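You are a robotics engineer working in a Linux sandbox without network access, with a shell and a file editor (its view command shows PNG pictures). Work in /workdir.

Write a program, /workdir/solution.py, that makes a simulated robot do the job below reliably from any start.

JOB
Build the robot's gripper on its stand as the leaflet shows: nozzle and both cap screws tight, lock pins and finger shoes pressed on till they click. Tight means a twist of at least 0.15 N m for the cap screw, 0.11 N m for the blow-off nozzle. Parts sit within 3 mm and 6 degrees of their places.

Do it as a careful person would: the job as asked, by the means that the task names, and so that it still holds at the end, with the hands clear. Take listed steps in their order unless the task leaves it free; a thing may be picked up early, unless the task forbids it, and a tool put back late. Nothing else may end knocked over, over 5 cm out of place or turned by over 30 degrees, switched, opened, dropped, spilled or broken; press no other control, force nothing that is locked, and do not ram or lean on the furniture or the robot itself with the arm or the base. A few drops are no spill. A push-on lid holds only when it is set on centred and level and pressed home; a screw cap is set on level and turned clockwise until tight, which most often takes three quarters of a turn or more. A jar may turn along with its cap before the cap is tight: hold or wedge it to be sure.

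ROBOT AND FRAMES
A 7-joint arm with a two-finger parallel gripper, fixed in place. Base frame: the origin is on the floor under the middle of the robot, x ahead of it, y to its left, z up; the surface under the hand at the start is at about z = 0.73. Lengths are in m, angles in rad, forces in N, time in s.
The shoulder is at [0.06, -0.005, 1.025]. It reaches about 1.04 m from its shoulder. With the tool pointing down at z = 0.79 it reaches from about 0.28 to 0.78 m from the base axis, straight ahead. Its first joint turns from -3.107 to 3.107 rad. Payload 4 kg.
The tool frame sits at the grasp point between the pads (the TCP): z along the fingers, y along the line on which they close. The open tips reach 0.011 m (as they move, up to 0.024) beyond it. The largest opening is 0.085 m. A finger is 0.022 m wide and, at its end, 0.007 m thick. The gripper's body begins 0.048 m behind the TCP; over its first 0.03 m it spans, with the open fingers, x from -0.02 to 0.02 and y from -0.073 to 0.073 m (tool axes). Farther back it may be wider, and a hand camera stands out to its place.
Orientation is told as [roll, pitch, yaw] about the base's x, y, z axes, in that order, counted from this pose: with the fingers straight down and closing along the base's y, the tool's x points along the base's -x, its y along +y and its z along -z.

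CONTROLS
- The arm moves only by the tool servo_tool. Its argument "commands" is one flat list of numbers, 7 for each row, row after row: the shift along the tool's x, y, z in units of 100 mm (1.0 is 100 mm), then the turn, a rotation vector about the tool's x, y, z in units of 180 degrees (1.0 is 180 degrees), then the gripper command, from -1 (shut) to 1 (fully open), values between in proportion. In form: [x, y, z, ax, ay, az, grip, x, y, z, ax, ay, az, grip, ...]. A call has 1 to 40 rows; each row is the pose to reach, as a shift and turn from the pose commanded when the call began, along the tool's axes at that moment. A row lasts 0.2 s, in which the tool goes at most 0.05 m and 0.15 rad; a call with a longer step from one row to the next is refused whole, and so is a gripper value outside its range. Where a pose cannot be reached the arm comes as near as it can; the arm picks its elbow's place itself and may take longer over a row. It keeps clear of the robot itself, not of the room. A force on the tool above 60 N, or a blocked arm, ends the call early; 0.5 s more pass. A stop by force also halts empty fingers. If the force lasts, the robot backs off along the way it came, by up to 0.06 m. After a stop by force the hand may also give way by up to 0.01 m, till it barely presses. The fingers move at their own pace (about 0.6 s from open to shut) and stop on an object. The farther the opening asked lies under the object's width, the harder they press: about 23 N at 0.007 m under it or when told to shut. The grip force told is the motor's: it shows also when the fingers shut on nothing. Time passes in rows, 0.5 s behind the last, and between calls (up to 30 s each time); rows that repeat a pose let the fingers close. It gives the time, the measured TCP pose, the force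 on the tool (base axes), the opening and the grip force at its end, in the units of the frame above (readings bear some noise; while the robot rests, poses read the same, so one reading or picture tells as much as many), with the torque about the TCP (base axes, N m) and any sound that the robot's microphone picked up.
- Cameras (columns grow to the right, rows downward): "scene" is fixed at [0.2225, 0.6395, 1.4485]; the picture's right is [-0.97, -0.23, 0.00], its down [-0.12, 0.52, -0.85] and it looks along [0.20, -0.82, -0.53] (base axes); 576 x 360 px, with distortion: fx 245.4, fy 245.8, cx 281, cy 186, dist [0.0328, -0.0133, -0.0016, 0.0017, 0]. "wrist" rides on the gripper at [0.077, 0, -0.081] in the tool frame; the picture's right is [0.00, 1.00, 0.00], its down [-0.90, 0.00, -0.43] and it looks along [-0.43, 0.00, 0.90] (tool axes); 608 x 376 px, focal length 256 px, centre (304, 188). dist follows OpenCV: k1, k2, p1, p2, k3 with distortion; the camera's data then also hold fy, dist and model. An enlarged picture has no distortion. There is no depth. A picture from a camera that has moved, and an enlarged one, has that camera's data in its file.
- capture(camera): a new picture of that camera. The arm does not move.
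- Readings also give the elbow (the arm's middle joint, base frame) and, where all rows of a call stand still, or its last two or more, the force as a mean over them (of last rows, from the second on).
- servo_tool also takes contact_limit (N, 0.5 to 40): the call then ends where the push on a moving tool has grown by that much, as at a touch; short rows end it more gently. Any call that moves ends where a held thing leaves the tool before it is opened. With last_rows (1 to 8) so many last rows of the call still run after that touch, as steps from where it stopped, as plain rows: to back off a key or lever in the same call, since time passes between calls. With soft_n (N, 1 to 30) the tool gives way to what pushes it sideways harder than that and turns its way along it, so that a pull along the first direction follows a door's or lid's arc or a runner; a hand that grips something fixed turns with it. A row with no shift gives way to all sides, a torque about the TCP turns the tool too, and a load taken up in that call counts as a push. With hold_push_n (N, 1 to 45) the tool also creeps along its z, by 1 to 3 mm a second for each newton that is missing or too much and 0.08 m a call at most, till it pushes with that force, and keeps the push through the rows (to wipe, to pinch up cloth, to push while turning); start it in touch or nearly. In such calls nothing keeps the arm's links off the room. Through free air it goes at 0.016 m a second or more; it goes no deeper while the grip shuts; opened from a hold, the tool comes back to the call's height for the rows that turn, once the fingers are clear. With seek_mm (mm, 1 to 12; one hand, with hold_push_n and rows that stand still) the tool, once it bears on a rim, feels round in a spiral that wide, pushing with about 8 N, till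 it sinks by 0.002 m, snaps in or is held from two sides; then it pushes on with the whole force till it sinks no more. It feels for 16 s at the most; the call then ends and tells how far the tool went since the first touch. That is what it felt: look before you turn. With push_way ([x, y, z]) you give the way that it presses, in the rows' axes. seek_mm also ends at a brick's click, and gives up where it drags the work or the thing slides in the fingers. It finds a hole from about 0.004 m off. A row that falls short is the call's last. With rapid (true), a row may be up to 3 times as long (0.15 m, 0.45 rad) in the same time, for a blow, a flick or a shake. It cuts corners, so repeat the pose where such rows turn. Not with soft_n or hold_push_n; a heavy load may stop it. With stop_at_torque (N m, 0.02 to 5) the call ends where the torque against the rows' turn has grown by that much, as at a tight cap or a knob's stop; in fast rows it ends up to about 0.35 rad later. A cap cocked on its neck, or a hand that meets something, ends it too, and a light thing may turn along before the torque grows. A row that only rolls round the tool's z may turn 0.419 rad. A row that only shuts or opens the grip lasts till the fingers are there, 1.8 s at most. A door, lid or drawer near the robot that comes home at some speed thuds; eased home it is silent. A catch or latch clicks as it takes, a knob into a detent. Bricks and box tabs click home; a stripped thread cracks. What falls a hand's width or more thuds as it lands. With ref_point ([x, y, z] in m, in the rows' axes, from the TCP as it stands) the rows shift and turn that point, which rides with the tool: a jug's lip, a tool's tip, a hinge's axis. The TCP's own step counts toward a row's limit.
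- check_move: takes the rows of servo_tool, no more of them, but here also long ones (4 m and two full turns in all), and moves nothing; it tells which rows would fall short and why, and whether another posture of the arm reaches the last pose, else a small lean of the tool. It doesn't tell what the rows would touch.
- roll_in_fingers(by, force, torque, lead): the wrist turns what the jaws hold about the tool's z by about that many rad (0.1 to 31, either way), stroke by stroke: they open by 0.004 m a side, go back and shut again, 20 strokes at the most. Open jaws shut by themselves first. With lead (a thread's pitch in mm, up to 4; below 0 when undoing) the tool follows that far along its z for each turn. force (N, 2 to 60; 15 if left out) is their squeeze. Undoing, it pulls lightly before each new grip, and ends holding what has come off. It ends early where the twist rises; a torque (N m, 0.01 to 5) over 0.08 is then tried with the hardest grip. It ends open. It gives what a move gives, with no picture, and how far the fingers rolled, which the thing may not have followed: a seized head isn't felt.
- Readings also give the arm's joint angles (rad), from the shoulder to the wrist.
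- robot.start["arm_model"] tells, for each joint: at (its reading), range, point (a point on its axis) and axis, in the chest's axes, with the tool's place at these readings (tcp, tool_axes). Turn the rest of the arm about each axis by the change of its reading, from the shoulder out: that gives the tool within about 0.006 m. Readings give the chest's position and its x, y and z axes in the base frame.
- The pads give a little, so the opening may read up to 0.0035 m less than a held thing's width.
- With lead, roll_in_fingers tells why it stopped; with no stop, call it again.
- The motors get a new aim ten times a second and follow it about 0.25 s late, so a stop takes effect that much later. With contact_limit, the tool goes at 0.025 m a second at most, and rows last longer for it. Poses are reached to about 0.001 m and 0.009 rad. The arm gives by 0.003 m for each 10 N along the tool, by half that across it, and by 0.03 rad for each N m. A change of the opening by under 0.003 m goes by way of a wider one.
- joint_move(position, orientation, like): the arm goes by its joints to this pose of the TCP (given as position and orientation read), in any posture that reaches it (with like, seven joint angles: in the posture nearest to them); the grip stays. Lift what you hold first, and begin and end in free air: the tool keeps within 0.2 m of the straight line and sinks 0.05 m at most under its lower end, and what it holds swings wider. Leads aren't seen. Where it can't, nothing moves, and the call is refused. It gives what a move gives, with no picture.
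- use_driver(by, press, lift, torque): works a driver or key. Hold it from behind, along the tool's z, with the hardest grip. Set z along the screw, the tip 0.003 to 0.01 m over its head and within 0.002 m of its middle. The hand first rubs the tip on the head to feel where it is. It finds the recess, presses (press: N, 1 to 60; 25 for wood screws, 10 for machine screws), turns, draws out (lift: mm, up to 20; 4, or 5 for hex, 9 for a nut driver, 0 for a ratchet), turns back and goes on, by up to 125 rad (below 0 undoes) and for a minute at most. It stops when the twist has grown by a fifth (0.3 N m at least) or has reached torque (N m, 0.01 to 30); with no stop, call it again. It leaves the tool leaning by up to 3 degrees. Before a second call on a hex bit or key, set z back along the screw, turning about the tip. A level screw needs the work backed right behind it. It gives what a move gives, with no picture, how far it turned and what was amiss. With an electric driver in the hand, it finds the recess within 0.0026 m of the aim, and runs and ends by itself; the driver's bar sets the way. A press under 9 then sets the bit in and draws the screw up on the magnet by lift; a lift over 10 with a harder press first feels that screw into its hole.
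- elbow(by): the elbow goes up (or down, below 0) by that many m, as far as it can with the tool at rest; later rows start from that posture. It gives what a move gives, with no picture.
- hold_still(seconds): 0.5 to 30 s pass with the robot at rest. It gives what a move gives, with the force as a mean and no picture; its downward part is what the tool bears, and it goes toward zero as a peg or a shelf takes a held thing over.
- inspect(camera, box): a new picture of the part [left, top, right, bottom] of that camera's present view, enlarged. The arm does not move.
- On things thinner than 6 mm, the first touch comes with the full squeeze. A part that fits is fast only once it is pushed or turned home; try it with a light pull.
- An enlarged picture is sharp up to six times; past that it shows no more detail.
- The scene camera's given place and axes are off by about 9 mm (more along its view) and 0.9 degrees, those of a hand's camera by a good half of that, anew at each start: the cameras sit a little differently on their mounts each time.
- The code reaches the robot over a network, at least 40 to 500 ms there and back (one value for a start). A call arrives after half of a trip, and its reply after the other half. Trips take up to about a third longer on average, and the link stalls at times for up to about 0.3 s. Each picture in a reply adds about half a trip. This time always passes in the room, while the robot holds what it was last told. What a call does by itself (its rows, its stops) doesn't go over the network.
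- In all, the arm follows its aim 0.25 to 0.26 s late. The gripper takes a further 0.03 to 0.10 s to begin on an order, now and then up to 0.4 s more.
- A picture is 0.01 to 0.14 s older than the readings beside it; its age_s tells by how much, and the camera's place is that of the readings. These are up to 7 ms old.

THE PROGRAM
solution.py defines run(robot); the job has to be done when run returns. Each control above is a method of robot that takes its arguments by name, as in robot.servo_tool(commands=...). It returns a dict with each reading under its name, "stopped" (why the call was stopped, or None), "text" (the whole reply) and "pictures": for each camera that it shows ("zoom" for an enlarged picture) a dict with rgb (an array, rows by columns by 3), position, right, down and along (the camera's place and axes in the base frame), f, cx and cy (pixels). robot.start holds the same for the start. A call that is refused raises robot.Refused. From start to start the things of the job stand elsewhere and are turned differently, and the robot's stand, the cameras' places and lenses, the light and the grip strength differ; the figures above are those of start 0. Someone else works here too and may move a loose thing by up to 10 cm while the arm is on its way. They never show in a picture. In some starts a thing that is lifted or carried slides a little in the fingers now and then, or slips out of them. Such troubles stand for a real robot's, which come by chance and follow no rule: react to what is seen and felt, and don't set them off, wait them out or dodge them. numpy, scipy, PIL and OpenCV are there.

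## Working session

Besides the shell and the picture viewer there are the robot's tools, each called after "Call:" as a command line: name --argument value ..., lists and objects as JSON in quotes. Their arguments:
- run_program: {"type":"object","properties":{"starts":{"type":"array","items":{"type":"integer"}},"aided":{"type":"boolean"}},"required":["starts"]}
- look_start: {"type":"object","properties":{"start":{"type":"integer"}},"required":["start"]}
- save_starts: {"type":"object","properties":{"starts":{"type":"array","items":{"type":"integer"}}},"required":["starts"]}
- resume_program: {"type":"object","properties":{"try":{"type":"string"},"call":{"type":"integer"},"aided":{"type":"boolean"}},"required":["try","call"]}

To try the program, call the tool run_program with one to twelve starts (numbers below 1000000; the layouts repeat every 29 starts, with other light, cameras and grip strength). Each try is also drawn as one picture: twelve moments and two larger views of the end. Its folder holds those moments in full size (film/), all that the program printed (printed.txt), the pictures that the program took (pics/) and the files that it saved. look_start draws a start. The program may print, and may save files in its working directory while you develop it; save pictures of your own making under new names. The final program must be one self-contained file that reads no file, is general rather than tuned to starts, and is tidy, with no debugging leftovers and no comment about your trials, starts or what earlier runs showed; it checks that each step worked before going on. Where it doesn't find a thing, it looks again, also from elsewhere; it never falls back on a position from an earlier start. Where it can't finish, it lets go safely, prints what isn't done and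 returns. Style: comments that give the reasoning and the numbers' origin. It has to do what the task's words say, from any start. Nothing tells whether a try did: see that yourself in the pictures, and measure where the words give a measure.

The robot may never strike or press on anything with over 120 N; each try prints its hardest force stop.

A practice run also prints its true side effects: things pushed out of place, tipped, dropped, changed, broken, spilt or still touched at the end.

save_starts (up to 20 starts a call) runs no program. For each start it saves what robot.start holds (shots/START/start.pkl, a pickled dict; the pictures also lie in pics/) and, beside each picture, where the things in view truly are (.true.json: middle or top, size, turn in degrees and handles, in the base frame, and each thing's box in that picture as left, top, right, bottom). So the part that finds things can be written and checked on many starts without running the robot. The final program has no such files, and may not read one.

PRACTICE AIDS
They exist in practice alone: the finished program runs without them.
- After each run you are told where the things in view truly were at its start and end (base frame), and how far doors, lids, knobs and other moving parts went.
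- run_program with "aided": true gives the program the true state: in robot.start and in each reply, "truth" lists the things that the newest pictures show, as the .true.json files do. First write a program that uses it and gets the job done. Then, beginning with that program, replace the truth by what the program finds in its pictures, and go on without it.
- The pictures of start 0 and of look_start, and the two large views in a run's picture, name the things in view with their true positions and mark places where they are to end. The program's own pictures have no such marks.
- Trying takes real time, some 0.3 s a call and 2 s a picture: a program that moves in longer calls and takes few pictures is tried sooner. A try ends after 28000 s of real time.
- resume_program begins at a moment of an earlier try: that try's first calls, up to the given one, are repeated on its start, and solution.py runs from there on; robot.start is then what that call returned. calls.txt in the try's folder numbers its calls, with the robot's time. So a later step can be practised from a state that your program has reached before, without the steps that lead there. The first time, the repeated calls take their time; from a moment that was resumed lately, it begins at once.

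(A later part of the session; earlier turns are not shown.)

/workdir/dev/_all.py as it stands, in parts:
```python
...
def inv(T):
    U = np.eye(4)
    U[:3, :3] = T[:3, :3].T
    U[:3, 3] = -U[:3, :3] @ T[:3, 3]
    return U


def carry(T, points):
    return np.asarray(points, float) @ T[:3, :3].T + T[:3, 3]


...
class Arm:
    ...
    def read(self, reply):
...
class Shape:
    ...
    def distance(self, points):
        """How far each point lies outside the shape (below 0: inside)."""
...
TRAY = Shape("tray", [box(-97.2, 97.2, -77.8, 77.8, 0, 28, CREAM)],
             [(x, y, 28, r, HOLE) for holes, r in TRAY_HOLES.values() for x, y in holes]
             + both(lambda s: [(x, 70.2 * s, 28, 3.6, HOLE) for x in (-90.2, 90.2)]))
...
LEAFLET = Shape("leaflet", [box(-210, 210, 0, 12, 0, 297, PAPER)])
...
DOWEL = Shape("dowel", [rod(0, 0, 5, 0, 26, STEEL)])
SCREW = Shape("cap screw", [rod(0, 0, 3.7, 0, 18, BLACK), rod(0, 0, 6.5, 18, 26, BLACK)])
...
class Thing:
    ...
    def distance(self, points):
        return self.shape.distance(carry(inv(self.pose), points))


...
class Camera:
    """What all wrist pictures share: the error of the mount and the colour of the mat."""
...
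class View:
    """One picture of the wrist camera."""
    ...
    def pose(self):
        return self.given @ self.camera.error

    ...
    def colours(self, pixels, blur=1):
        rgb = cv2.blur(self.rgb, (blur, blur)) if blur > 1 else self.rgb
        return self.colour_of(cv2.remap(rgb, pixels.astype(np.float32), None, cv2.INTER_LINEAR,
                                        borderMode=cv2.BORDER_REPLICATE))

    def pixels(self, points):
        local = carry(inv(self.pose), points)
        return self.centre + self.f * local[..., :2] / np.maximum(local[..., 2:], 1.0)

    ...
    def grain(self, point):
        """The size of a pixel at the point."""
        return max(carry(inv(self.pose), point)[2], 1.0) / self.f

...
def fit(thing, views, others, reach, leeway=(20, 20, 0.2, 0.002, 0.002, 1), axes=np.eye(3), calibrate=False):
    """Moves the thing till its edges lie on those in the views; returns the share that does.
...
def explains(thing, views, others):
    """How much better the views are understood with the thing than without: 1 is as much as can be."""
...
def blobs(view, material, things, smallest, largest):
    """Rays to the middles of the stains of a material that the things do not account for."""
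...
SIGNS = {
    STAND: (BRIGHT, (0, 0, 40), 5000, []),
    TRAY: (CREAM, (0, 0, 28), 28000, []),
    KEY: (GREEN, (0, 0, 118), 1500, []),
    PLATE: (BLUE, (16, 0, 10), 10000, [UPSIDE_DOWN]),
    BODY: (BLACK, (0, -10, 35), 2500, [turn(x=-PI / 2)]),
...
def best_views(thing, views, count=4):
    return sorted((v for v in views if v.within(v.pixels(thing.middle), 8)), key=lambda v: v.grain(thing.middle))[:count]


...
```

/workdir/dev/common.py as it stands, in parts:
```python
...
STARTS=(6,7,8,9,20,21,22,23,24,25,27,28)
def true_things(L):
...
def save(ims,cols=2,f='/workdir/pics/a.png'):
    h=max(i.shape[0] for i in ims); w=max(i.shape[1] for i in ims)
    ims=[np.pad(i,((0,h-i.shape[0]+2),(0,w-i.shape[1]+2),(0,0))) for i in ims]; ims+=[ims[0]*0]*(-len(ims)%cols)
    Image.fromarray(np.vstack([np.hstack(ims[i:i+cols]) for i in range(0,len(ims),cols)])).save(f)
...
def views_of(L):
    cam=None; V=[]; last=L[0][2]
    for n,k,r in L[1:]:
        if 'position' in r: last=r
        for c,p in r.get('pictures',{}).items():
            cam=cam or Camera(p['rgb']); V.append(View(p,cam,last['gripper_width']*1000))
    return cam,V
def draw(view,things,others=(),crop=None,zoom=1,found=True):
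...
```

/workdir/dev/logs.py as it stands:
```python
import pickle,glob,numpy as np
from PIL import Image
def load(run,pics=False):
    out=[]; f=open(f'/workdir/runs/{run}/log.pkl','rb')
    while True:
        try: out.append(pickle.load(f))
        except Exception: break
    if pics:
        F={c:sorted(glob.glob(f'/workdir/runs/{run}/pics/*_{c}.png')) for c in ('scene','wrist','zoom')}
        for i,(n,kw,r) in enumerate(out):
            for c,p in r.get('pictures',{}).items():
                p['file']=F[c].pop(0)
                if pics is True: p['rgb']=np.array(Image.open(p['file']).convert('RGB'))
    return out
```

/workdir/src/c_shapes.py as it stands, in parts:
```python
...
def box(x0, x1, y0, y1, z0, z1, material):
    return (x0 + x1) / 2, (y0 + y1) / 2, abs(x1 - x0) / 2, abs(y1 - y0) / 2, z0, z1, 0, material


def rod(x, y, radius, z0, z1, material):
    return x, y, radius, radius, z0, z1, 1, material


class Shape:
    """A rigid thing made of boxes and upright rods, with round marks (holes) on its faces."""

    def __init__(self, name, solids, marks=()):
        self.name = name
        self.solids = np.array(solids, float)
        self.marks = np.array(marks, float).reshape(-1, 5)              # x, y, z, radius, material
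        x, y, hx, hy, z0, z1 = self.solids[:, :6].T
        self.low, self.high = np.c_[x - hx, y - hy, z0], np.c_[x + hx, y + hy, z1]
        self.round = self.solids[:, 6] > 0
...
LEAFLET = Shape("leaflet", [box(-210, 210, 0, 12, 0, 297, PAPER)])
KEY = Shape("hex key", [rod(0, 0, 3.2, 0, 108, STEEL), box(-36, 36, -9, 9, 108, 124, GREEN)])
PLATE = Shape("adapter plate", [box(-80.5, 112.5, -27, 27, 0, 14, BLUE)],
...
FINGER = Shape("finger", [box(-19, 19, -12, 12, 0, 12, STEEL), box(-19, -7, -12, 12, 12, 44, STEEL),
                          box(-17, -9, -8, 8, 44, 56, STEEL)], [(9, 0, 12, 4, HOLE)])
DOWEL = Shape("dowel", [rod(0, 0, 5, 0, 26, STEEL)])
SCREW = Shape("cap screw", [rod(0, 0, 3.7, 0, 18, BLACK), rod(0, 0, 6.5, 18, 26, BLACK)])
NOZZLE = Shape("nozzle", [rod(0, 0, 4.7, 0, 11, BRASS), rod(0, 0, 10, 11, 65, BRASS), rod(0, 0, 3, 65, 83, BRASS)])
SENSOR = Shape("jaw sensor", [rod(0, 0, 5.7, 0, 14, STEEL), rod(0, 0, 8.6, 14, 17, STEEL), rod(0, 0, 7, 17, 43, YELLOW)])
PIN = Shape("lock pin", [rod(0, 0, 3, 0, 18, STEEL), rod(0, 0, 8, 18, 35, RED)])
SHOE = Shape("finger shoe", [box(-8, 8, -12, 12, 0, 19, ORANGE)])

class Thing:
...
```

View /workdir/pics/a.png

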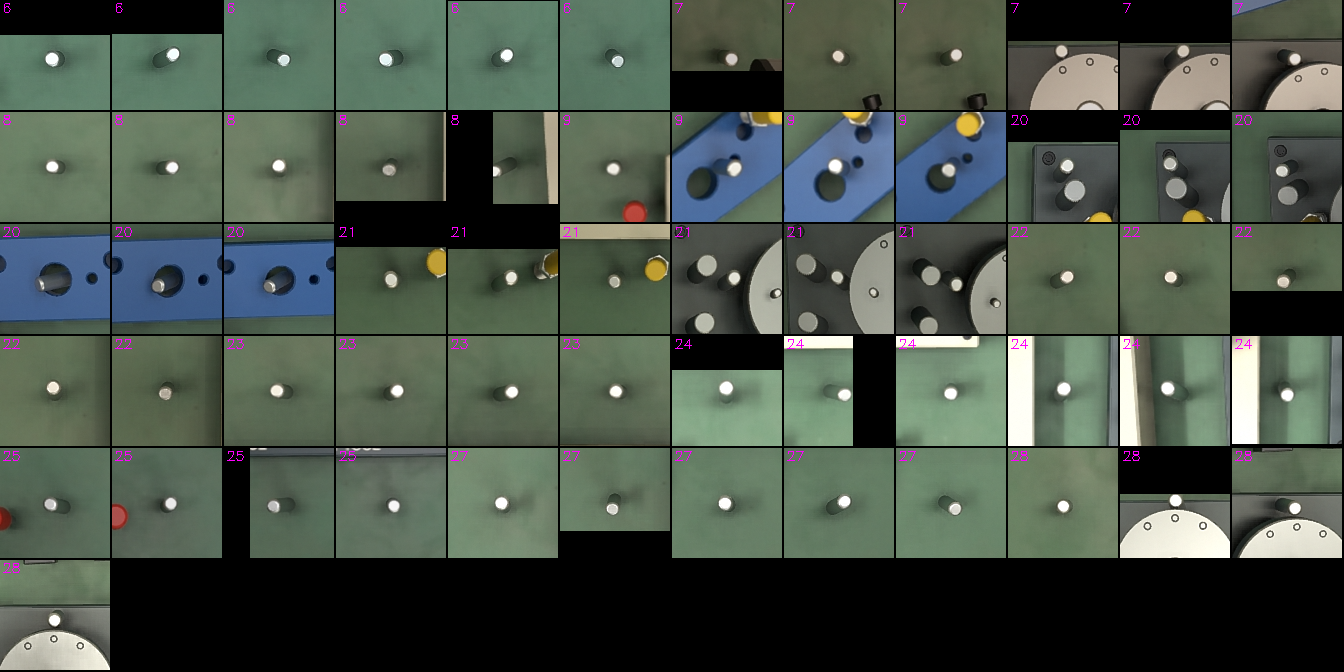

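```bash
cd /workdir; cat > dev/v5.py <<'E'
from common import *
import pickle
CAL=pickle.load(open('/workdir/dev/cal.pkl','rb'))
shape=globals()[sys.argv[1]]; ims=[]
for s in [int(a) for a in sys.argv[2:]] or STARTS:
    L=load(f'016_start{s}',True); TH=true_things(L); cam,V=views_of(L); cam.error=CAL[s]
    fit(TH[0],V[1:7],[],4)
    for t in TH:
        if t.shape is shape and t.tilt<5:
            K=[k for k in TH if k is not t]; vs=best_views(t,V[1:]); p0=t.middle
            e=fit(t,vs,K,4,leeway=(20,20,4,.002,.002,1)); x=explains(t,vs,K)
            m,_,area,_=SIGNS[shape]; n=[]
            for v in vs:
                n.append([round(a) for r,a,c in blobs(v,m,K,area/5,area*5) if np.linalg.norm(np.cross(t.middle-v.pose[:3,3],r))<shape.radius])
            c=vs[0].colours(vs[0].pixels(carry(t.pose,[[SIGNS[shape][1]]])))[0,0]
            print(s,f'edges {e:.2f} explains {x:.2f}',(t.middle-p0).round(1),n,c)
            ims.append(draw(vs[0],[t],K,crop=(t.middle,80),zoom=int(40/shape.radius)+1))
save(ims,8)
E
cd dev; OMP_NUM_THREADS=1 python3 v5.py DOWEL
```

```text
6 edges 0.06 explains -0.12 [-1.4  1.1 -1.7] [[86], [66], [], [53]] [ 0.02 -0.02  0.54]
6 edges 0.05 explains 0.03 [-1.7  1.  -0.8] [[87], [], [101], [95]] [ 0.01 -0.01  0.78]
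7 edges 0.47 explains 0.11 [-1.2  0.1  0.6] [[], [114], [42], [108]] [-0.03  0.08  1.1 ]
7 edges 0.28 explains 0.01 [ 0.4  0.3 -0.4] [[26], [94], [92, 22, 27], [27]] [-0.04  0.06  0.88]
8 edges 0.42 explains 0.24 [0.1 0.6 0. ] [[56], [90], [122], [116]] [ 0.03 -0.04  0.66]
8 edges 0.59 explains 0.22 [0.7 0.5 0.1] [[116], [99], [77]] [-0.    0.03  0.82]
9 edges 0.63 explains 0.48 [-0.4  1.5 -2. ] [[126]] [0.01 0.   0.79]
9 edges 0.24 explains -0.34 [ 0.9  0.9 -1.4] [[129], [135], [133], [126]] [0.01 0.   0.77]
20 edges 0.54 explains 0.15 [ 0.   0.1 -1.5] [[89], [90], [91], [43]] [0.02 0.02 0.87]
21 edges 0.53 explains 0.20 [ 0.2 -0.9 -4.2] [[111], [122], [103], [120]] [0.01 0.02 0.84]
21 edges 0.61 explains 0.38 [ 0.2 -0.4 -0.8] [[74], [76], [61], [94]] [0.02 0.07 0.83]
22 edges 0.44 explains 0.27 [ 0.9  1.2 -1. ] [[111], [103], [107]] [0.03 0.   0.82]
22 edges 0.41 explains 0.35 [ 0.3  1.1 -1.7] [[119], [99]] [ 0.02 -0.01  0.78]
23 edges 0.32 explains 0.31 [ 0.1 -1.2 -2.4] [[114], [75]] [ 0.   -0.02  0.78]
23 edges 0.55 explains 0.27 [-0.1 -1.3 -2.9] [[103], [115]] [-0.02  0.04  0.94]
24 edges 0.49 explains 0.32 [ 0.3  1.2 -1.5] [[120], [107], [119], [115]] [0.02 0.01 0.52]
24 edges 0.69 explains -0.14 [0.7 0.5 1.8] [[31], [40], [38], [131]] [0.01 0.01 0.53]
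25 edges 0.41 explains 0.17 [-0.2 -1.4 -0.4] [[109], [113]] [ 0.02 -0.01  0.62]
25 edges 0.02 explains -0.11 [-1.1 -0.7 -1.1] [[83], [87], [84], [107]] [ 0.02 -0.02  0.58]
27 edges 0.39 explains 0.24 [-0.1  1.4 -0.1] [[116], [114]] [0.01 0.01 0.71]
27 edges 0.11 explains 0.17 [-0.3  1.4 -0.9] [[118], [120], [102], [102]] [0.01 0.01 0.8 ]
28 edges 0.39 explains 0.19 [-1.5  0.5 -0.5] [[]] [0.01 0.08 0.81]
28 edges 0.40 explains 0.11 [-1.2 -0.4 -1. ] [[], [], [82], []] [0.   0.08 0.56]
```

View /workdir/pics/a.png

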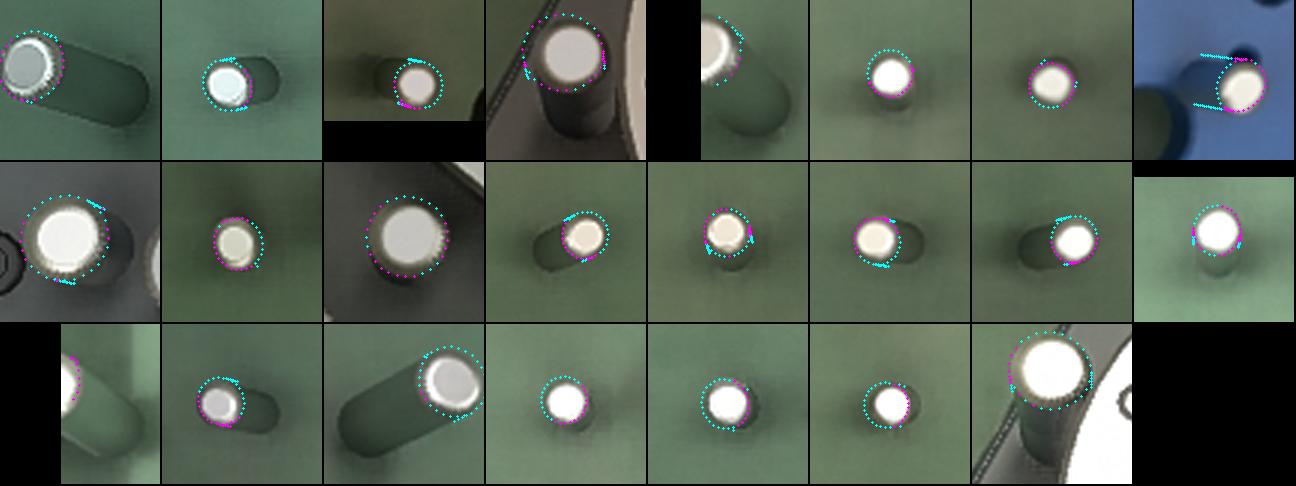

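```bash
cd /workdir; cat dev/show.py; python3 - <<'E'
import pickle
for r in ('009','010'):
    D=pickle.load(open(f'runs/{r}_start0/D.pkl','rb'))
    print(r,type(D),[k if isinstance(D,dict) else k[0] for k in D][:80])
E
ls pics | head -60
```

```text
import pickle,sys,numpy as np,cv2
from PIL import Image
D=pickle.load(open(sys.argv[1],'rb'))
ims=[]
for k in sys.argv[3:]:
    n,_,idx=k.partition(':')
    for i,p in enumerate(D[n]):
        if idx and str(i) not in idx.split(','): continue
        im=np.zeros((376,608,3),np.uint8); q=p['rgb'][:376,:608]; im[:q.shape[0],:q.shape[1]]=q; cv2.putText(im,f'{n}{i}',(4,14),0,0.5,(255,0,255),1); ims.append(im)
if len(ims)%2: ims.append(ims[0]*0)
Image.fromarray(np.vstack([np.hstack(ims[i:i+2]) for i in range(0,len(ims),2)])).save(sys.argv[2])
009 <class 'dict'> ['stand', 'body', 'plate', 'finger', 'pin', 'sensor', 'dowel', 'screw', 'shoe', 'nozzle', 'tray', 'key']
010 <class 'dict'> ['stand', 'stand2', 'b', 'body', 'key', 'tray', 'sensor', 'dowel', 'hand', 'own']
a.png
b.png
l1.png
l2.png
l3.png
m.png
m_scene_0.png
m_scene_12.png
m_scene_18.png
m_scene_6.png
m_wrist_0.png
m_wrist_12.png
m_wrist_18.png
m_wrist_6.png
```

```bash
cd /workdir; python3 - <<'E'
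import pickle,numpy as np,cv2
from PIL import Image
D=pickle.load(open('runs/009_start0/D.pkl','rb'))
ims=[]
for n in ('finger','pin','sensor','dowel','screw','shoe','nozzle','key'):
    print(n,len(D[n]),[p['rgb'].shape for p in D[n]][:2])
    for p in D[n][:4]:
        im=p['rgb']; h,w=im.shape[:2]; c=im[:,max(0,(w-h)//2):(w+h)//2] if w>h else im
        ims.append(cv2.resize(c,(200,200),interpolation=cv2.INTER_AREA))
    while len(ims)%4: ims.append(ims[0]*0)
Image.fromarray(np.vstack([np.hstack(ims[i:i+8]) for i in range(0,len(ims),8)])).save('pics/a.png')
E
```

```text
finger 5 [(376, 608, 3), (376, 608, 3)]
pin 4 [(376, 608, 3), (376, 608, 3)]
sensor 1 [(376, 608, 3)]
dowel 1 [(376, 608, 3)]
screw 1 [(376, 608, 3)]
shoe 2 [(376, 608, 3), (376, 608, 3)]
nozzle 2 [(376, 608, 3), (376, 608, 3)]
key 4 [(376, 608, 3), (376, 608, 3)]
```

View /workdir/pics/a.png

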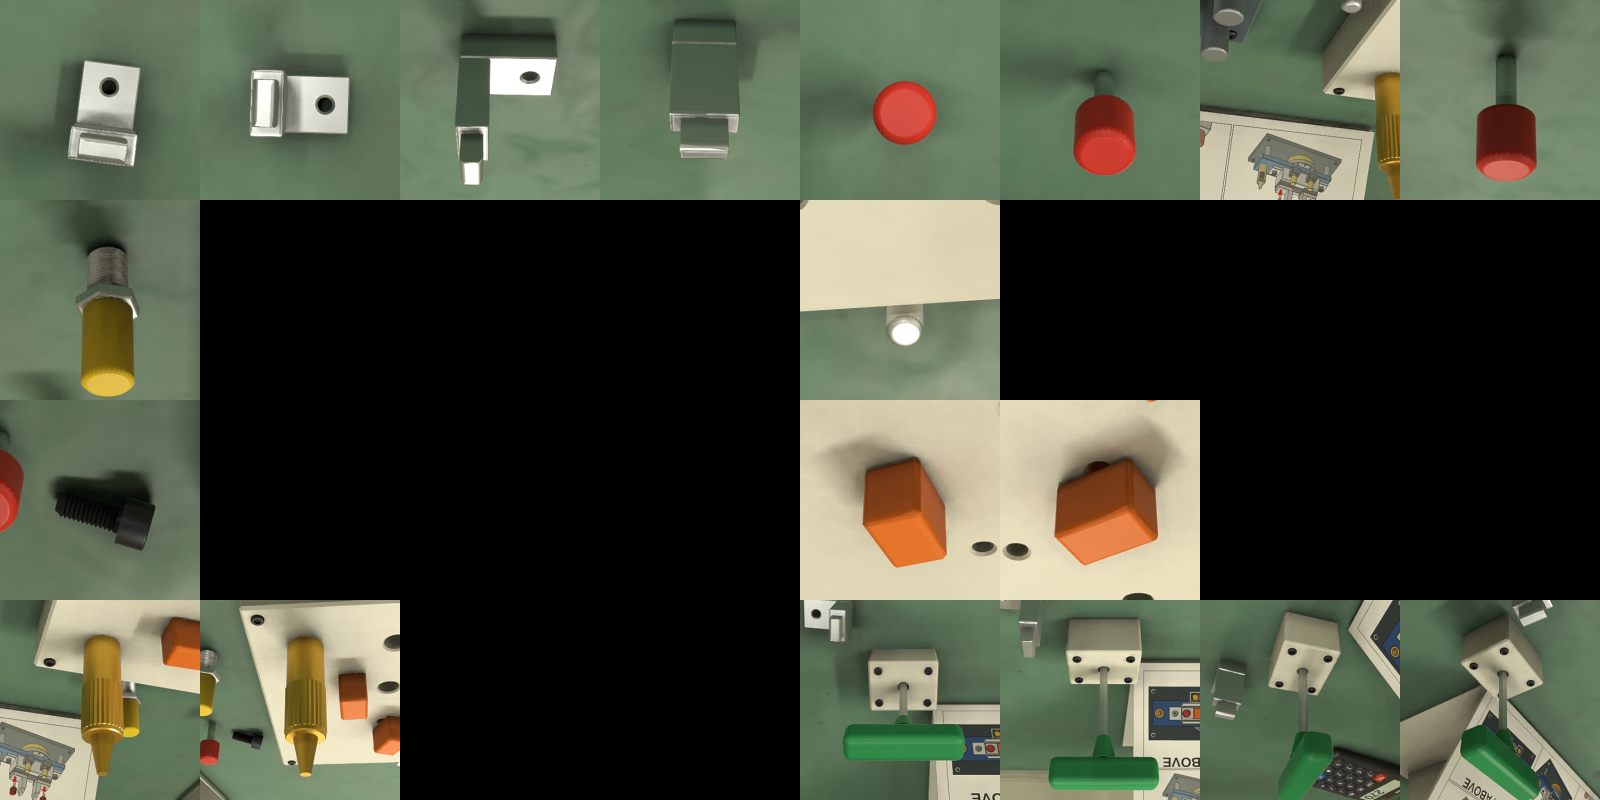

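```bash
cd /workdir; python3 - <<'E'
import re
s=open('src/c_shapes.py').read()
s=s.replace('''class Shape:
    """A rigid''','''def bevelled(solid, size):
    """Two solids that together have the outline of this one with its upper and lower edges cut."""
    x, y, hx, hy, z0, z1, is_round, material = solid
    return [(x, y, hx, hy, z0 + size, z1 - size, is_round, MIRROR if material == STEEL else material),
            (x, y, hx - size, hy - size, z0, z1, is_round, material)]


class Shape:
    """A rigid''')
s=s.replace('''KEY = Shape("hex key", [rod(0, 0, 3.2, 0, 108, STEEL), box(-36, 36, -9, 9, 108, 124, GREEN)])''',
'''KEY = Shape("hex key", [rod(0, 0, 3.2, 0, 96, STEEL), rod(0, 0, 5, 96, 108, GREEN),
                        *bevelled(box(-36, 36, -9, 9, 108, 124, GREEN), 2.5)])''')
s=s.replace('''DOWEL = Shape("dowel", [rod(0, 0, 5, 0, 26, STEEL)])''','''DOWEL = Shape("dowel", bevelled(rod(0, 0, 5, 0, 26, STEEL), 1))''')
s=s.replace('''NOZZLE = Shape("nozzle", [rod(0, 0, 4.7, 0, 11, BRASS), rod(0, 0, 10, 11, 65, BRASS), rod(0, 0, 3, 65, 83, BRASS)])
SENSOR = Shape("jaw sensor", [rod(0, 0, 5.7, 0, 14, STEEL), rod(0, 0, 8.6, 14, 17, STEEL), rod(0, 0, 7, 17, 43, YELLOW)])
PIN = Shape("lock pin", [rod(0, 0, 3, 0, 18, STEEL), rod(0, 0, 8, 18, 35, RED)])
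SHOE = Shape("finger shoe", [box(-8, 8, -12, 12, 0, 19, ORANGE)])''','''NOZZLE = Shape("nozzle", [rod(0, 0, 4.7, 0, 11, BRASS), *bevelled(rod(0, 0, 10, 11, 65, BRASS), 1.2)]
               + [rod(0, 0, 5.4 - 0.9 * k, 65 + 4.5 * k, 69.5 + 4.5 * k, BRASS) for k in range(4)])
SENSOR = Shape("jaw sensor", [rod(0, 0, 5.7, 0, 14, MIRROR), rod(0, 0, 8.6, 14, 17, MIRROR),
                              *bevelled(rod(0, 0, 7, 17, 43, YELLOW), 1.2)])
PIN = Shape("lock pin", [rod(0, 0, 3, 0, 18, MIRROR), *bevelled(rod(0, 0, 8, 18, 35, RED), 1.2)])
SHOE = Shape("finger shoe", bevelled(box(-8, 8, -12, 12, 0, 19, ORANGE), 0.8))''')
open('src/c_shapes.py','w').write(s)
E
cat > dev/v6.py <<'E'
from common import *
import pickle,json
D=pickle.load(open('/workdir/runs/009_start0/D.pkl','rb'))
T=[t for c in ('scene','wrist') for t in json.load(open(f'/workdir/shots/0/pics/000_{c}.true.json'))['things']]
TH=true_things([(0,0,{'truth':T})])
cam=Camera(np.array(Image.open('/workdir/start0/pics/000_wrist.png').convert('RGB')))
V={k:[View(p,cam,85) for p in D[k]] for k in D}
print(fit(TH[0],V['stand'],[],14,(20,20,5,.002,.002,1),calibrate=True),cam.error[:3,3],TH[0].pose[:3,3])
ims=[]
for k,sh in (('finger',FINGER),('pin',PIN),('sensor',SENSOR),('shoe',SHOE),('nozzle',NOZZLE),('key',KEY)):
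    vs=V[k]; t=min((t for t in TH if t.shape is sh),key=lambda t:np.linalg.norm(vs[0].pixels(t.middle)-(304,188))); p0=t.middle
    K=[x for x in TH if x is not t]
    e=fit(t,vs,K,4,(20,20,3 if len(vs)>1 else .2,.002,.002,1)); print(k,round(e,2),t.middle-p0,[round(v.grain(t.middle),2) for v in vs])
    ims+=[draw(v,[t],K,crop=(t.middle,190),zoom=1) for v in vs[-2:]]
save(ims,4)
E
cd dev; OMP_NUM_THREADS=1 python3 v6.py
```

```text
0.853304710703849 [-0.93 -2.08  2.71] [615.83  -4.79 730.31]
finger 0.8 [1.12 0.76 0.03] [np.float64(0.2), np.float64(0.2), np.float64(0.2), np.float64(0.2), np.float64(0.2)]
pin 0.94 [ 0.71 -0.09  0.57] [np.float64(0.15), np.float64(0.15), np.float64(0.18), np.float64(0.15)]
sensor 0.63 [ 0.59  2.1  -0.05] [np.float64(0.15)]
shoe 0.88 [1.01 0.19 0.46] [np.float64(0.15), np.float64(0.15)]
nozzle 0.66 [0.47 0.34 0.37] [np.float64(0.27), np.float64(0.27)]
key 0.37 [ 1.42  0.48 -2.52] [np.float64(0.39), np.float64(0.39), np.float64(0.39), np.float64(0.39)]
```

View /workdir/pics/a.png

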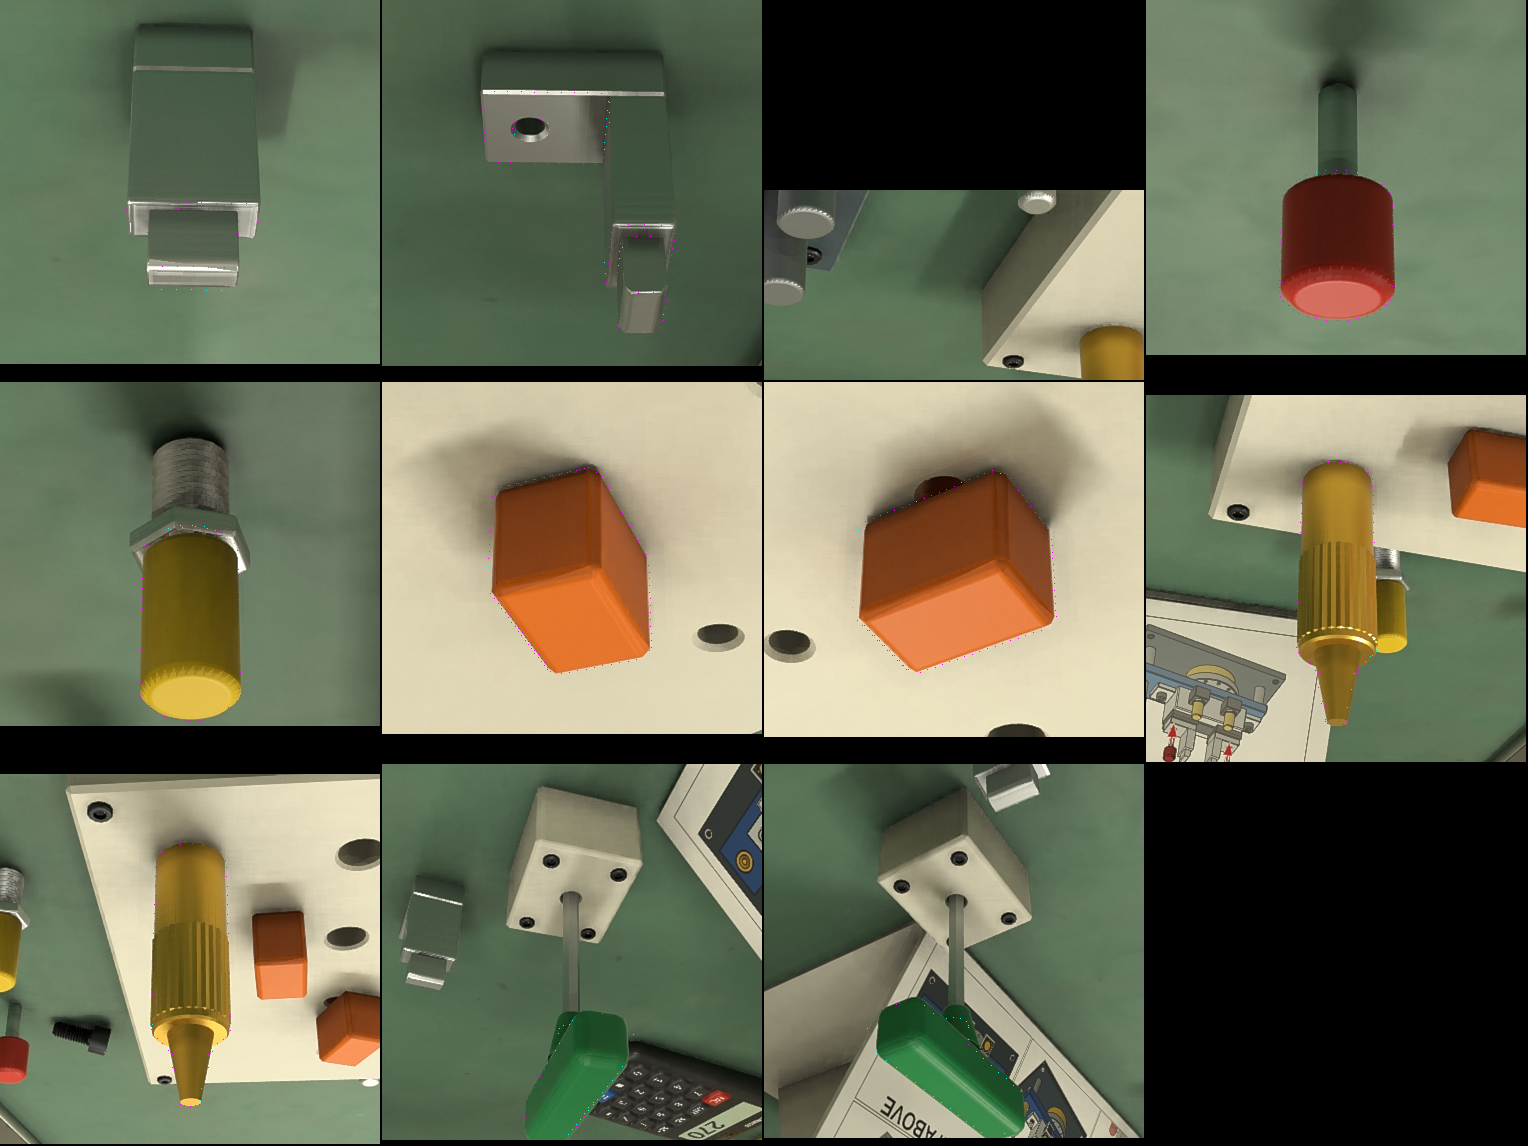

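```bash
cd /workdir; python3 - <<'E'
s=open('src/c_shapes.py').read()
a=s.index('def bevelled'); b=s.index('class Shape:')
s=s[:a]+'''def bevelled(solid, size):
    """Solids that together have the outline of this one with its edges cut."""
    x, y, hx, hy, z0, z1, is_round, material = solid
    side = MIRROR if material == STEEL else material
    widths = [(hx, hy)] if is_round else [(hx, hy - size), (hx - size, hy)]
    return ([(x, y, a, b, z0 + size, z1 - size, is_round, side) for a, b in widths]
            + [(x, y, hx - size, hy - size, z0, z1, is_round, material)])


'''+s[b:]
open('src/c_shapes.py','w').write(s)
E
cat > dev/v7.py <<'E'
exec(open('v6.py').read().split('ims=[]')[0])
def opt(make,p,vs,t0,K,steps=(1,.5,.25)):
    def sc(p):
        t=Thing(make(*p),t0.pose.copy()); return fit(t,vs,K,3,(20,20,.05,.002,.002,1)),t
    best,t=sc(p)
    for st in steps:
        for it in range(3):
            ch=False
            for i in range(len(p)):
                for d in (st,-st):
                    q=list(p); q[i]+=d; s,tt=sc(q)
                    if s>best: best,p,t,ch=s,q,tt,True
            if not ch: break
    print(best,p,(inv(t0.pose)@t.pose)[:3,3]); return t
t=[t for t in TH if t.shape is KEY][0]; K=[x for x in TH if x is not t]; print(t.pose[:3,3])
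t=opt(lambda a,b,z0,z1,v:Shape('k',[rod(0,0,3.2,0,96,STEEL),rod(0,0,5,96,z0,GREEN),*bevelled(box(-a,a,-b,b,z0,z1,GREEN),v)]),[36,9,106,124,3],V['key'],t,K)
ims=[draw(v,[t],K,crop=(carry(t.pose,(0,0,110)),240),zoom=2) for v in V['key']]
vs=V['shoe']; t=min((t for t in TH if t.shape is SHOE),key=lambda t:np.linalg.norm(vs[0].pixels(t.middle)-(304,188))); K=[x for x in TH if x is not t]
t=opt(lambda a,b,z1,v:Shape('k',bevelled(box(-a,a,-b,b,0,z1,ORANGE),v)),[8,12,19,1],vs,t,K,(.5,.25))
save(ims,2)
E
cd dev; OMP_NUM_THREADS=1 python3 v7.py
```

```text
0.853304710703849 [-0.93 -2.08  2.71] [615.83  -4.79 730.31]
[ 748. -235.  734.]
0.6645925457970999 [35.75, 8.75, 104.75, 124, 3] [-0.53  0.74 -0.04]
0.943893368043367 [8, 12, 19.25, 1] [0.81 0.5  0.11]
```

View /workdir/pics/a.png

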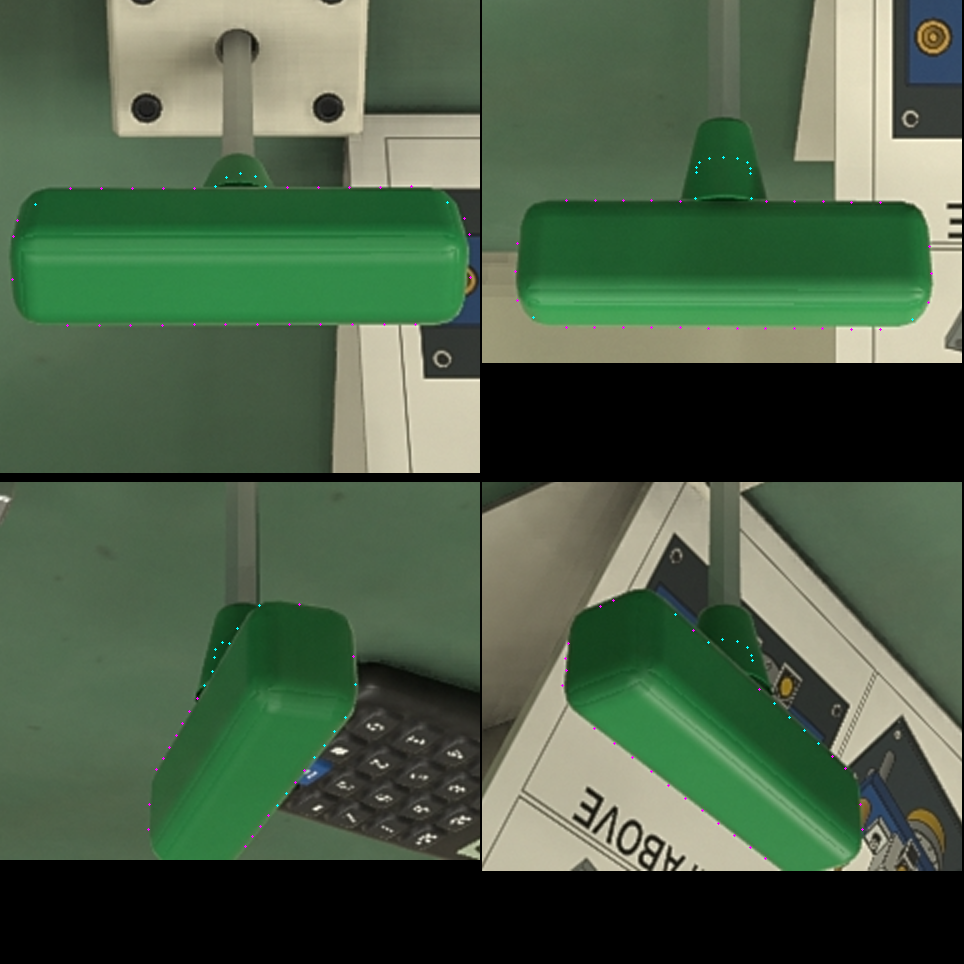

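```bash
cd /workdir; python3 - <<'E'
s=open('src/c_shapes.py').read()
s=s.replace('''KEY = Shape("hex key", [rod(0, 0, 3.2, 0, 96, STEEL), rod(0, 0, 5, 96, 108, GREEN),
                        *bevelled(box(-36, 36, -9, 9, 108, 124, GREEN), 2.5)])''','''KEY = Shape("hex key", [rod(0, 0, 3.2, 0, 84, MIRROR), rod(0, 0, 5.2, 84, 94, GREEN), rod(0, 0, 6.6, 94, 104, GREEN),
                        *bevelled(box(-36, 36, -9, 9, 104, 124, GREEN), 3)])''')
s=s.replace('ORANGE), 0.8))','ORANGE), 1))')
open('src/c_shapes.py','w').write(s)
E
cat > dev/v8.py <<'E'
from common import *
import json
ims=[]
for s in range(29):
    ims.append(np.array(Image.open(f'/workdir/shots/{s}/pics/000_scene.png').convert('RGB'))[110:360,20:340].copy()); cv2.putText(ims[-1],str(s),(2,14),0,.55,(255,0,255),2)
save(ims,6)
E
cd dev; python3 v8.py
```

```text
(no output)
```

View /workdir/pics/a.png

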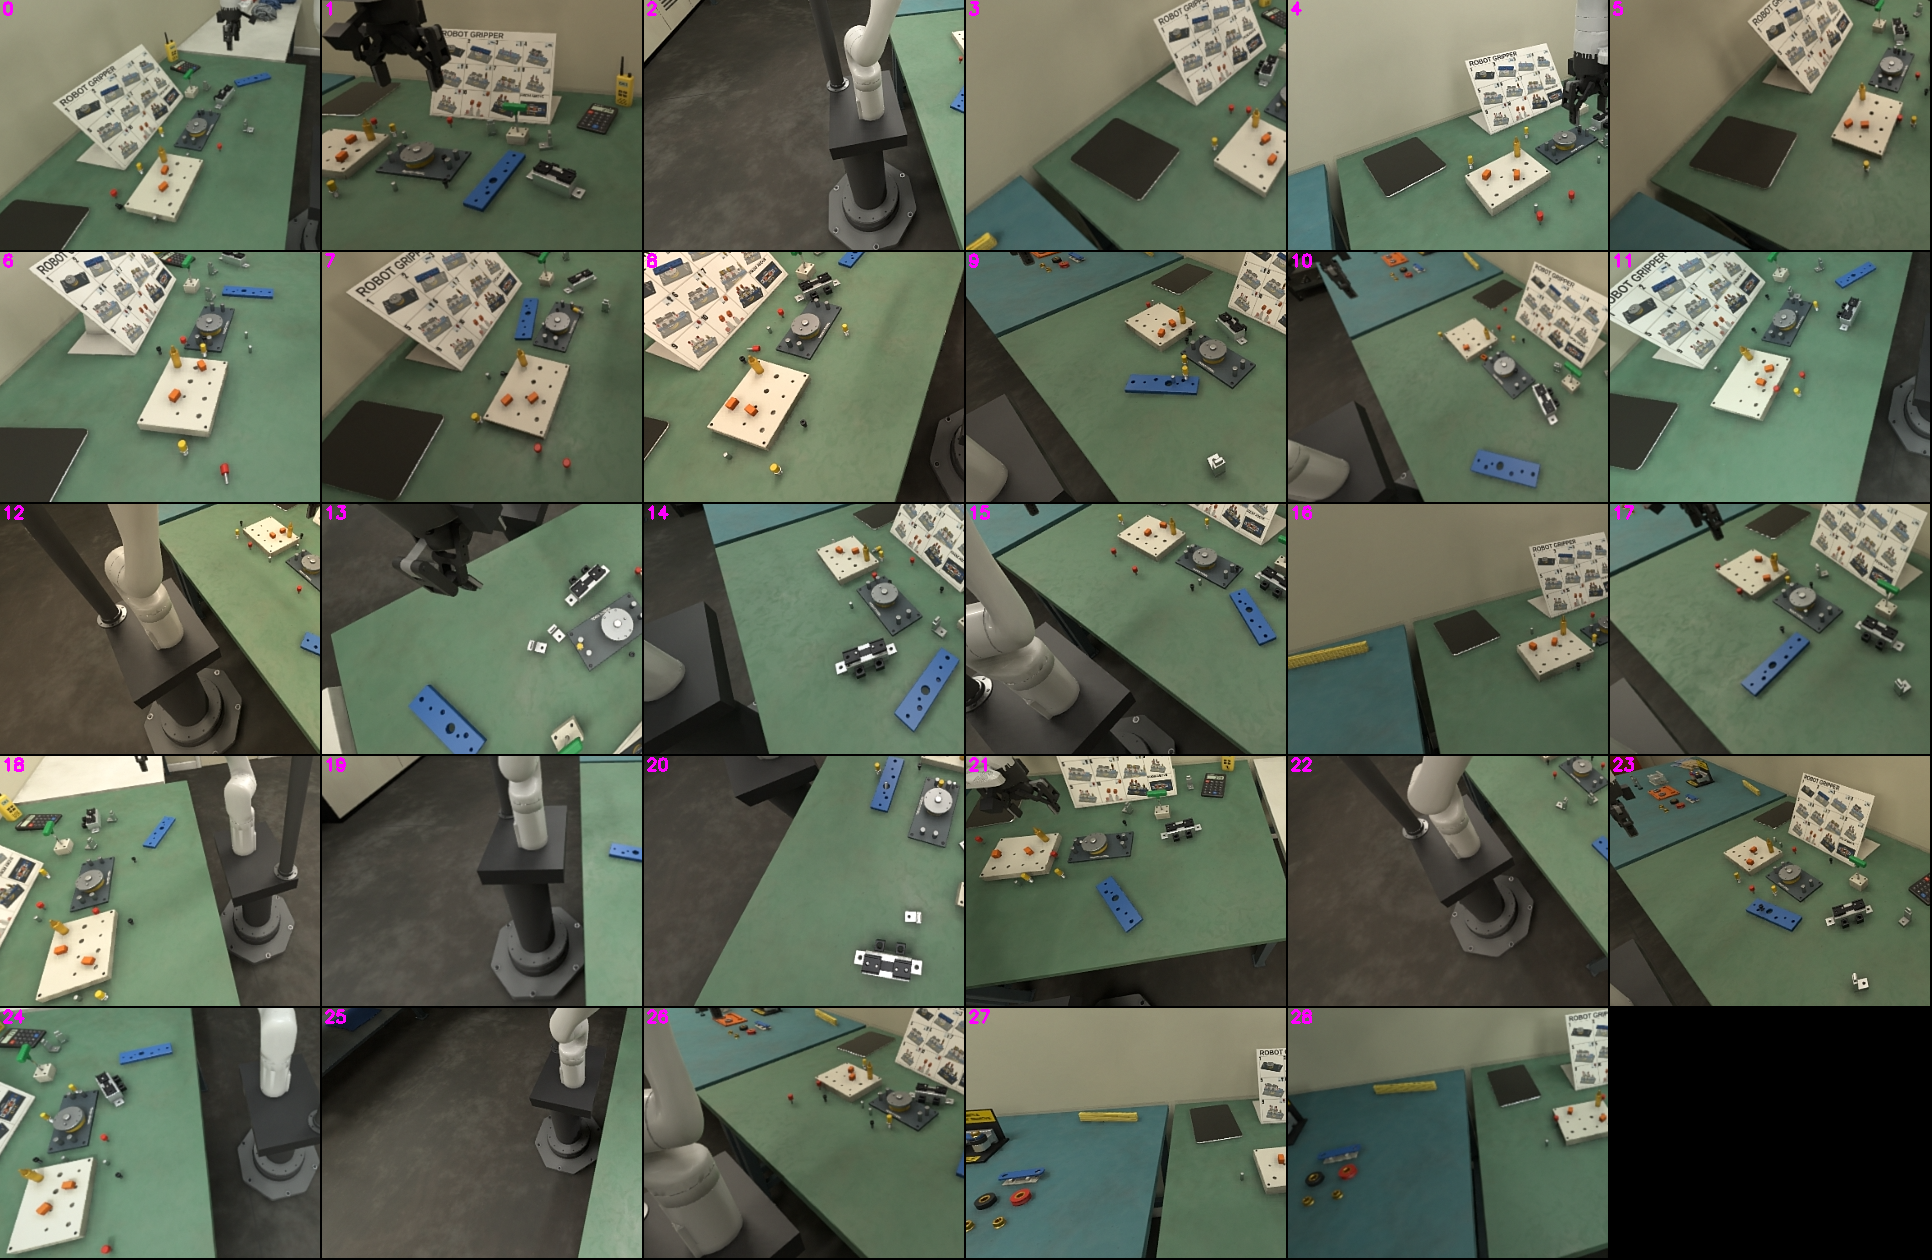

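```bash
cd /workdir; ls runs/015_start20 runs/015_start20/pics | head -30; cat > dev/v9.py <<'E'
from common import *
import pickle,json
CAL=pickle.load(open('/workdir/dev/cal.pkl','rb')); ims=[]
for s,sh,cond in ((28,PIN,lambda t:t.centre[2]>752),(20,DOWEL,lambda t:t.tilt>5),(7,SENSOR,lambda t:t.tilt>5),(6,PIN,lambda t:t.tilt>5),(25,SCREW,lambda t:t.tilt>5),(23,SCREW,lambda t:t.centre[2]>750)):
    L=load(f'016_start{s}',True); TH=true_things(L); cam,V=views_of(L); cam.error=CAL[s]
    for t in [t for t in TH if t.shape is sh and cond(t)][:1]:
        print(s,carry(inv(TH[1].pose),t.centre),t.tilt)
        for v in best_views(t,V[1:],4): ims.append(draw(v,[],crop=(t.centre,90),zoom=max(1,round(v.grain(t.centre)/0.25))))
        while len(ims)%4: ims.append(ims[0]*0)
save(ims,8)
for s in range(29):
    T=[t for c in ('scene','wrist') for t in json.load(open(f'/workdir/shots/{s}/pics/000_{c}.true.json'))['things']]
    try: TH=true_things([(0,0,{'truth':T})])
    except Exception as e: print(s,'no nozzle'); continue
    print(s,len(TH),'S',TH[0].pose[:2,3].round(),[(t.shape.name.split()[-1],*carry(inv(TH[1].pose),t.centre).round().astype(int).tolist(),t.tilt) for t in TH[3:] if t.shape not in (SHOE,NOZZLE) and TRAY.distance(carry(inv(TH[1].pose),t.centre[None]*(1,1,0)+(0,0,740)))[0]<6])
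E
cd dev; python3 v9.py
```

```text
runs/015_start20:
calls.txt
film
film.png
log.pkl
motion.txt
pics
printed.txt
solution.py

runs/015_start20/pics:
000_scene.json
000_scene.png
000_wrist.json
000_wrist.png
003_wrist.json
003_wrist.png
005_wrist.json
005_wrist.png
008_zoom.json
008_zoom.png
012_zoom.json
012_zoom.png
013_zoom.json
013_zoom.png
017_zoom.json
017_zoom.png
021_zoom.json
021_zoom.png
024_zoom.json
28 [101.5  79.5  26. ] 4
20 [ 222.06 -154.73   12.  ] 45
7 [322.5 -38.5  18. ] 93
6 [-166.5 -128.5    8. ] 90
25 [186.5   8.5  15. ] 80
23 [ 294.5 -148.5   27. ] 0
0 19 S [616.  -5.] []
1 19 S [616.  45.] []
2 18 S [616.  95.] []
3 19 S [616. -55.] []
4 18 S [616.  95.] []
5 19 S [616. -55.] []
6 18 S [616.  45.] []
7 18 S [616.  45.] []
8 19 S [666.  45.] []
9 18 S [ 616. -105.] []
10 14 S [616. -55.] []
11 18 S [666.  45.] []
12 19 S [616. -55.] []
13 19 S [ 468. -404.] [('pin', 103, -78, 26, 4)]
14 18 S [ 616. -105.] []
15 17 S [616.  -5.] []
16 18 S [ 666. -105.] []
17 18 S [616.  45.] []
18 19 S [616.  -5.] []
19 17 S [616.  45.] []
20 19 S [ 432. -439.] []
21 19 S [ 616. -105.] []
22 19 S [616.  45.] []
23 17 S [616.  45.] []
24 19 S [716.  -5.] []
25 19 S [616.  45.] []
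26 18 S [616.  -5.] []
27 19 S [616.  -5.] []
28 18 S [716. -55.] [('pin', 101, 80, 26, 4), ('pin', -100, 19, 26, 1)]
```

View /workdir/pics/a.png

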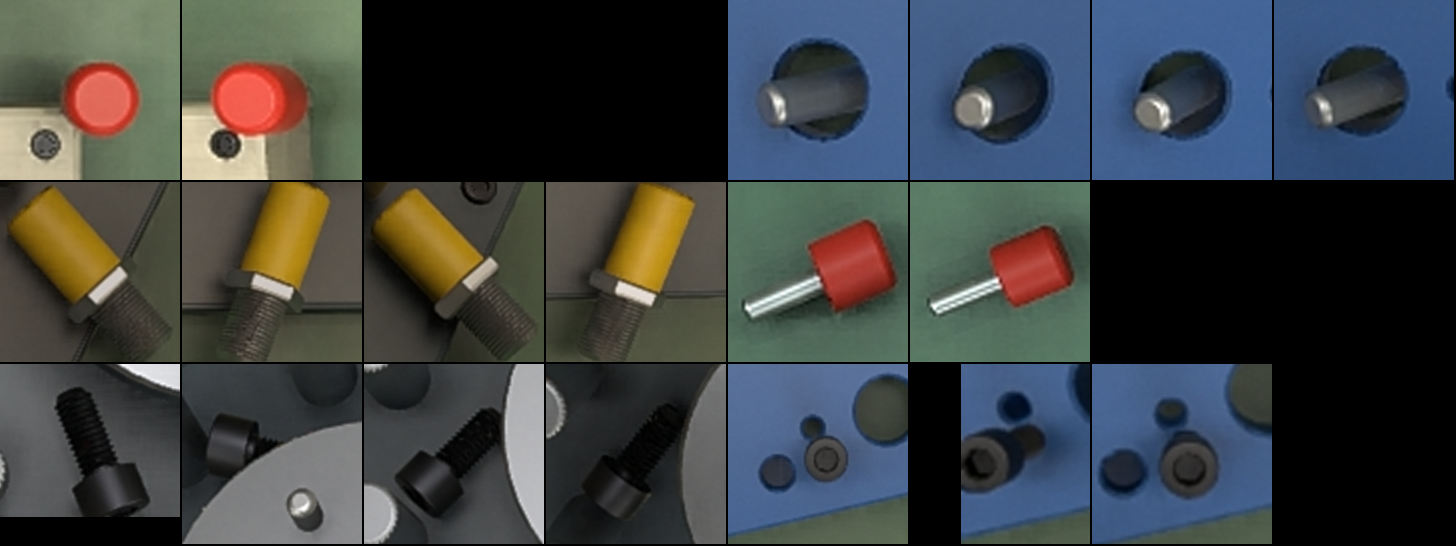

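```bash
cd /workdir; cat > dev/v10.py <<'E'
from common import *
import pickle,json
CAL=pickle.load(open('/workdir/dev/cal.pkl','rb')); ims=[]
for s in (6,7,20,24,25,28):
    L=load(f'016_start{s}',True); TH=true_things(L); cam,V=views_of(L); cam.error=CAL[s]
    ims.append(draw(V[0],[t for t in TH if t.shape is LEAFLET]))
save(ims,3)
o=set()
for s in range(29):
    d=pickle.load(open(f'/workdir/shots/{s}/start.pkl','rb')); o.add((tuple(np.round(d['chest position'],2)),tuple(np.round(d['chest axes'],2).ravel())))
print(o)
E
cd dev; python3 v10.py
```

```text
{((np.float64(0.0), np.float64(-0.0), np.float64(1.02)), (np.float64(1.0), np.float64(0.0), np.float64(0.0), np.float64(0.0), np.float64(1.0), np.float64(0.0), np.float64(0.0), np.float64(0.0), np.float64(1.0)))}
```

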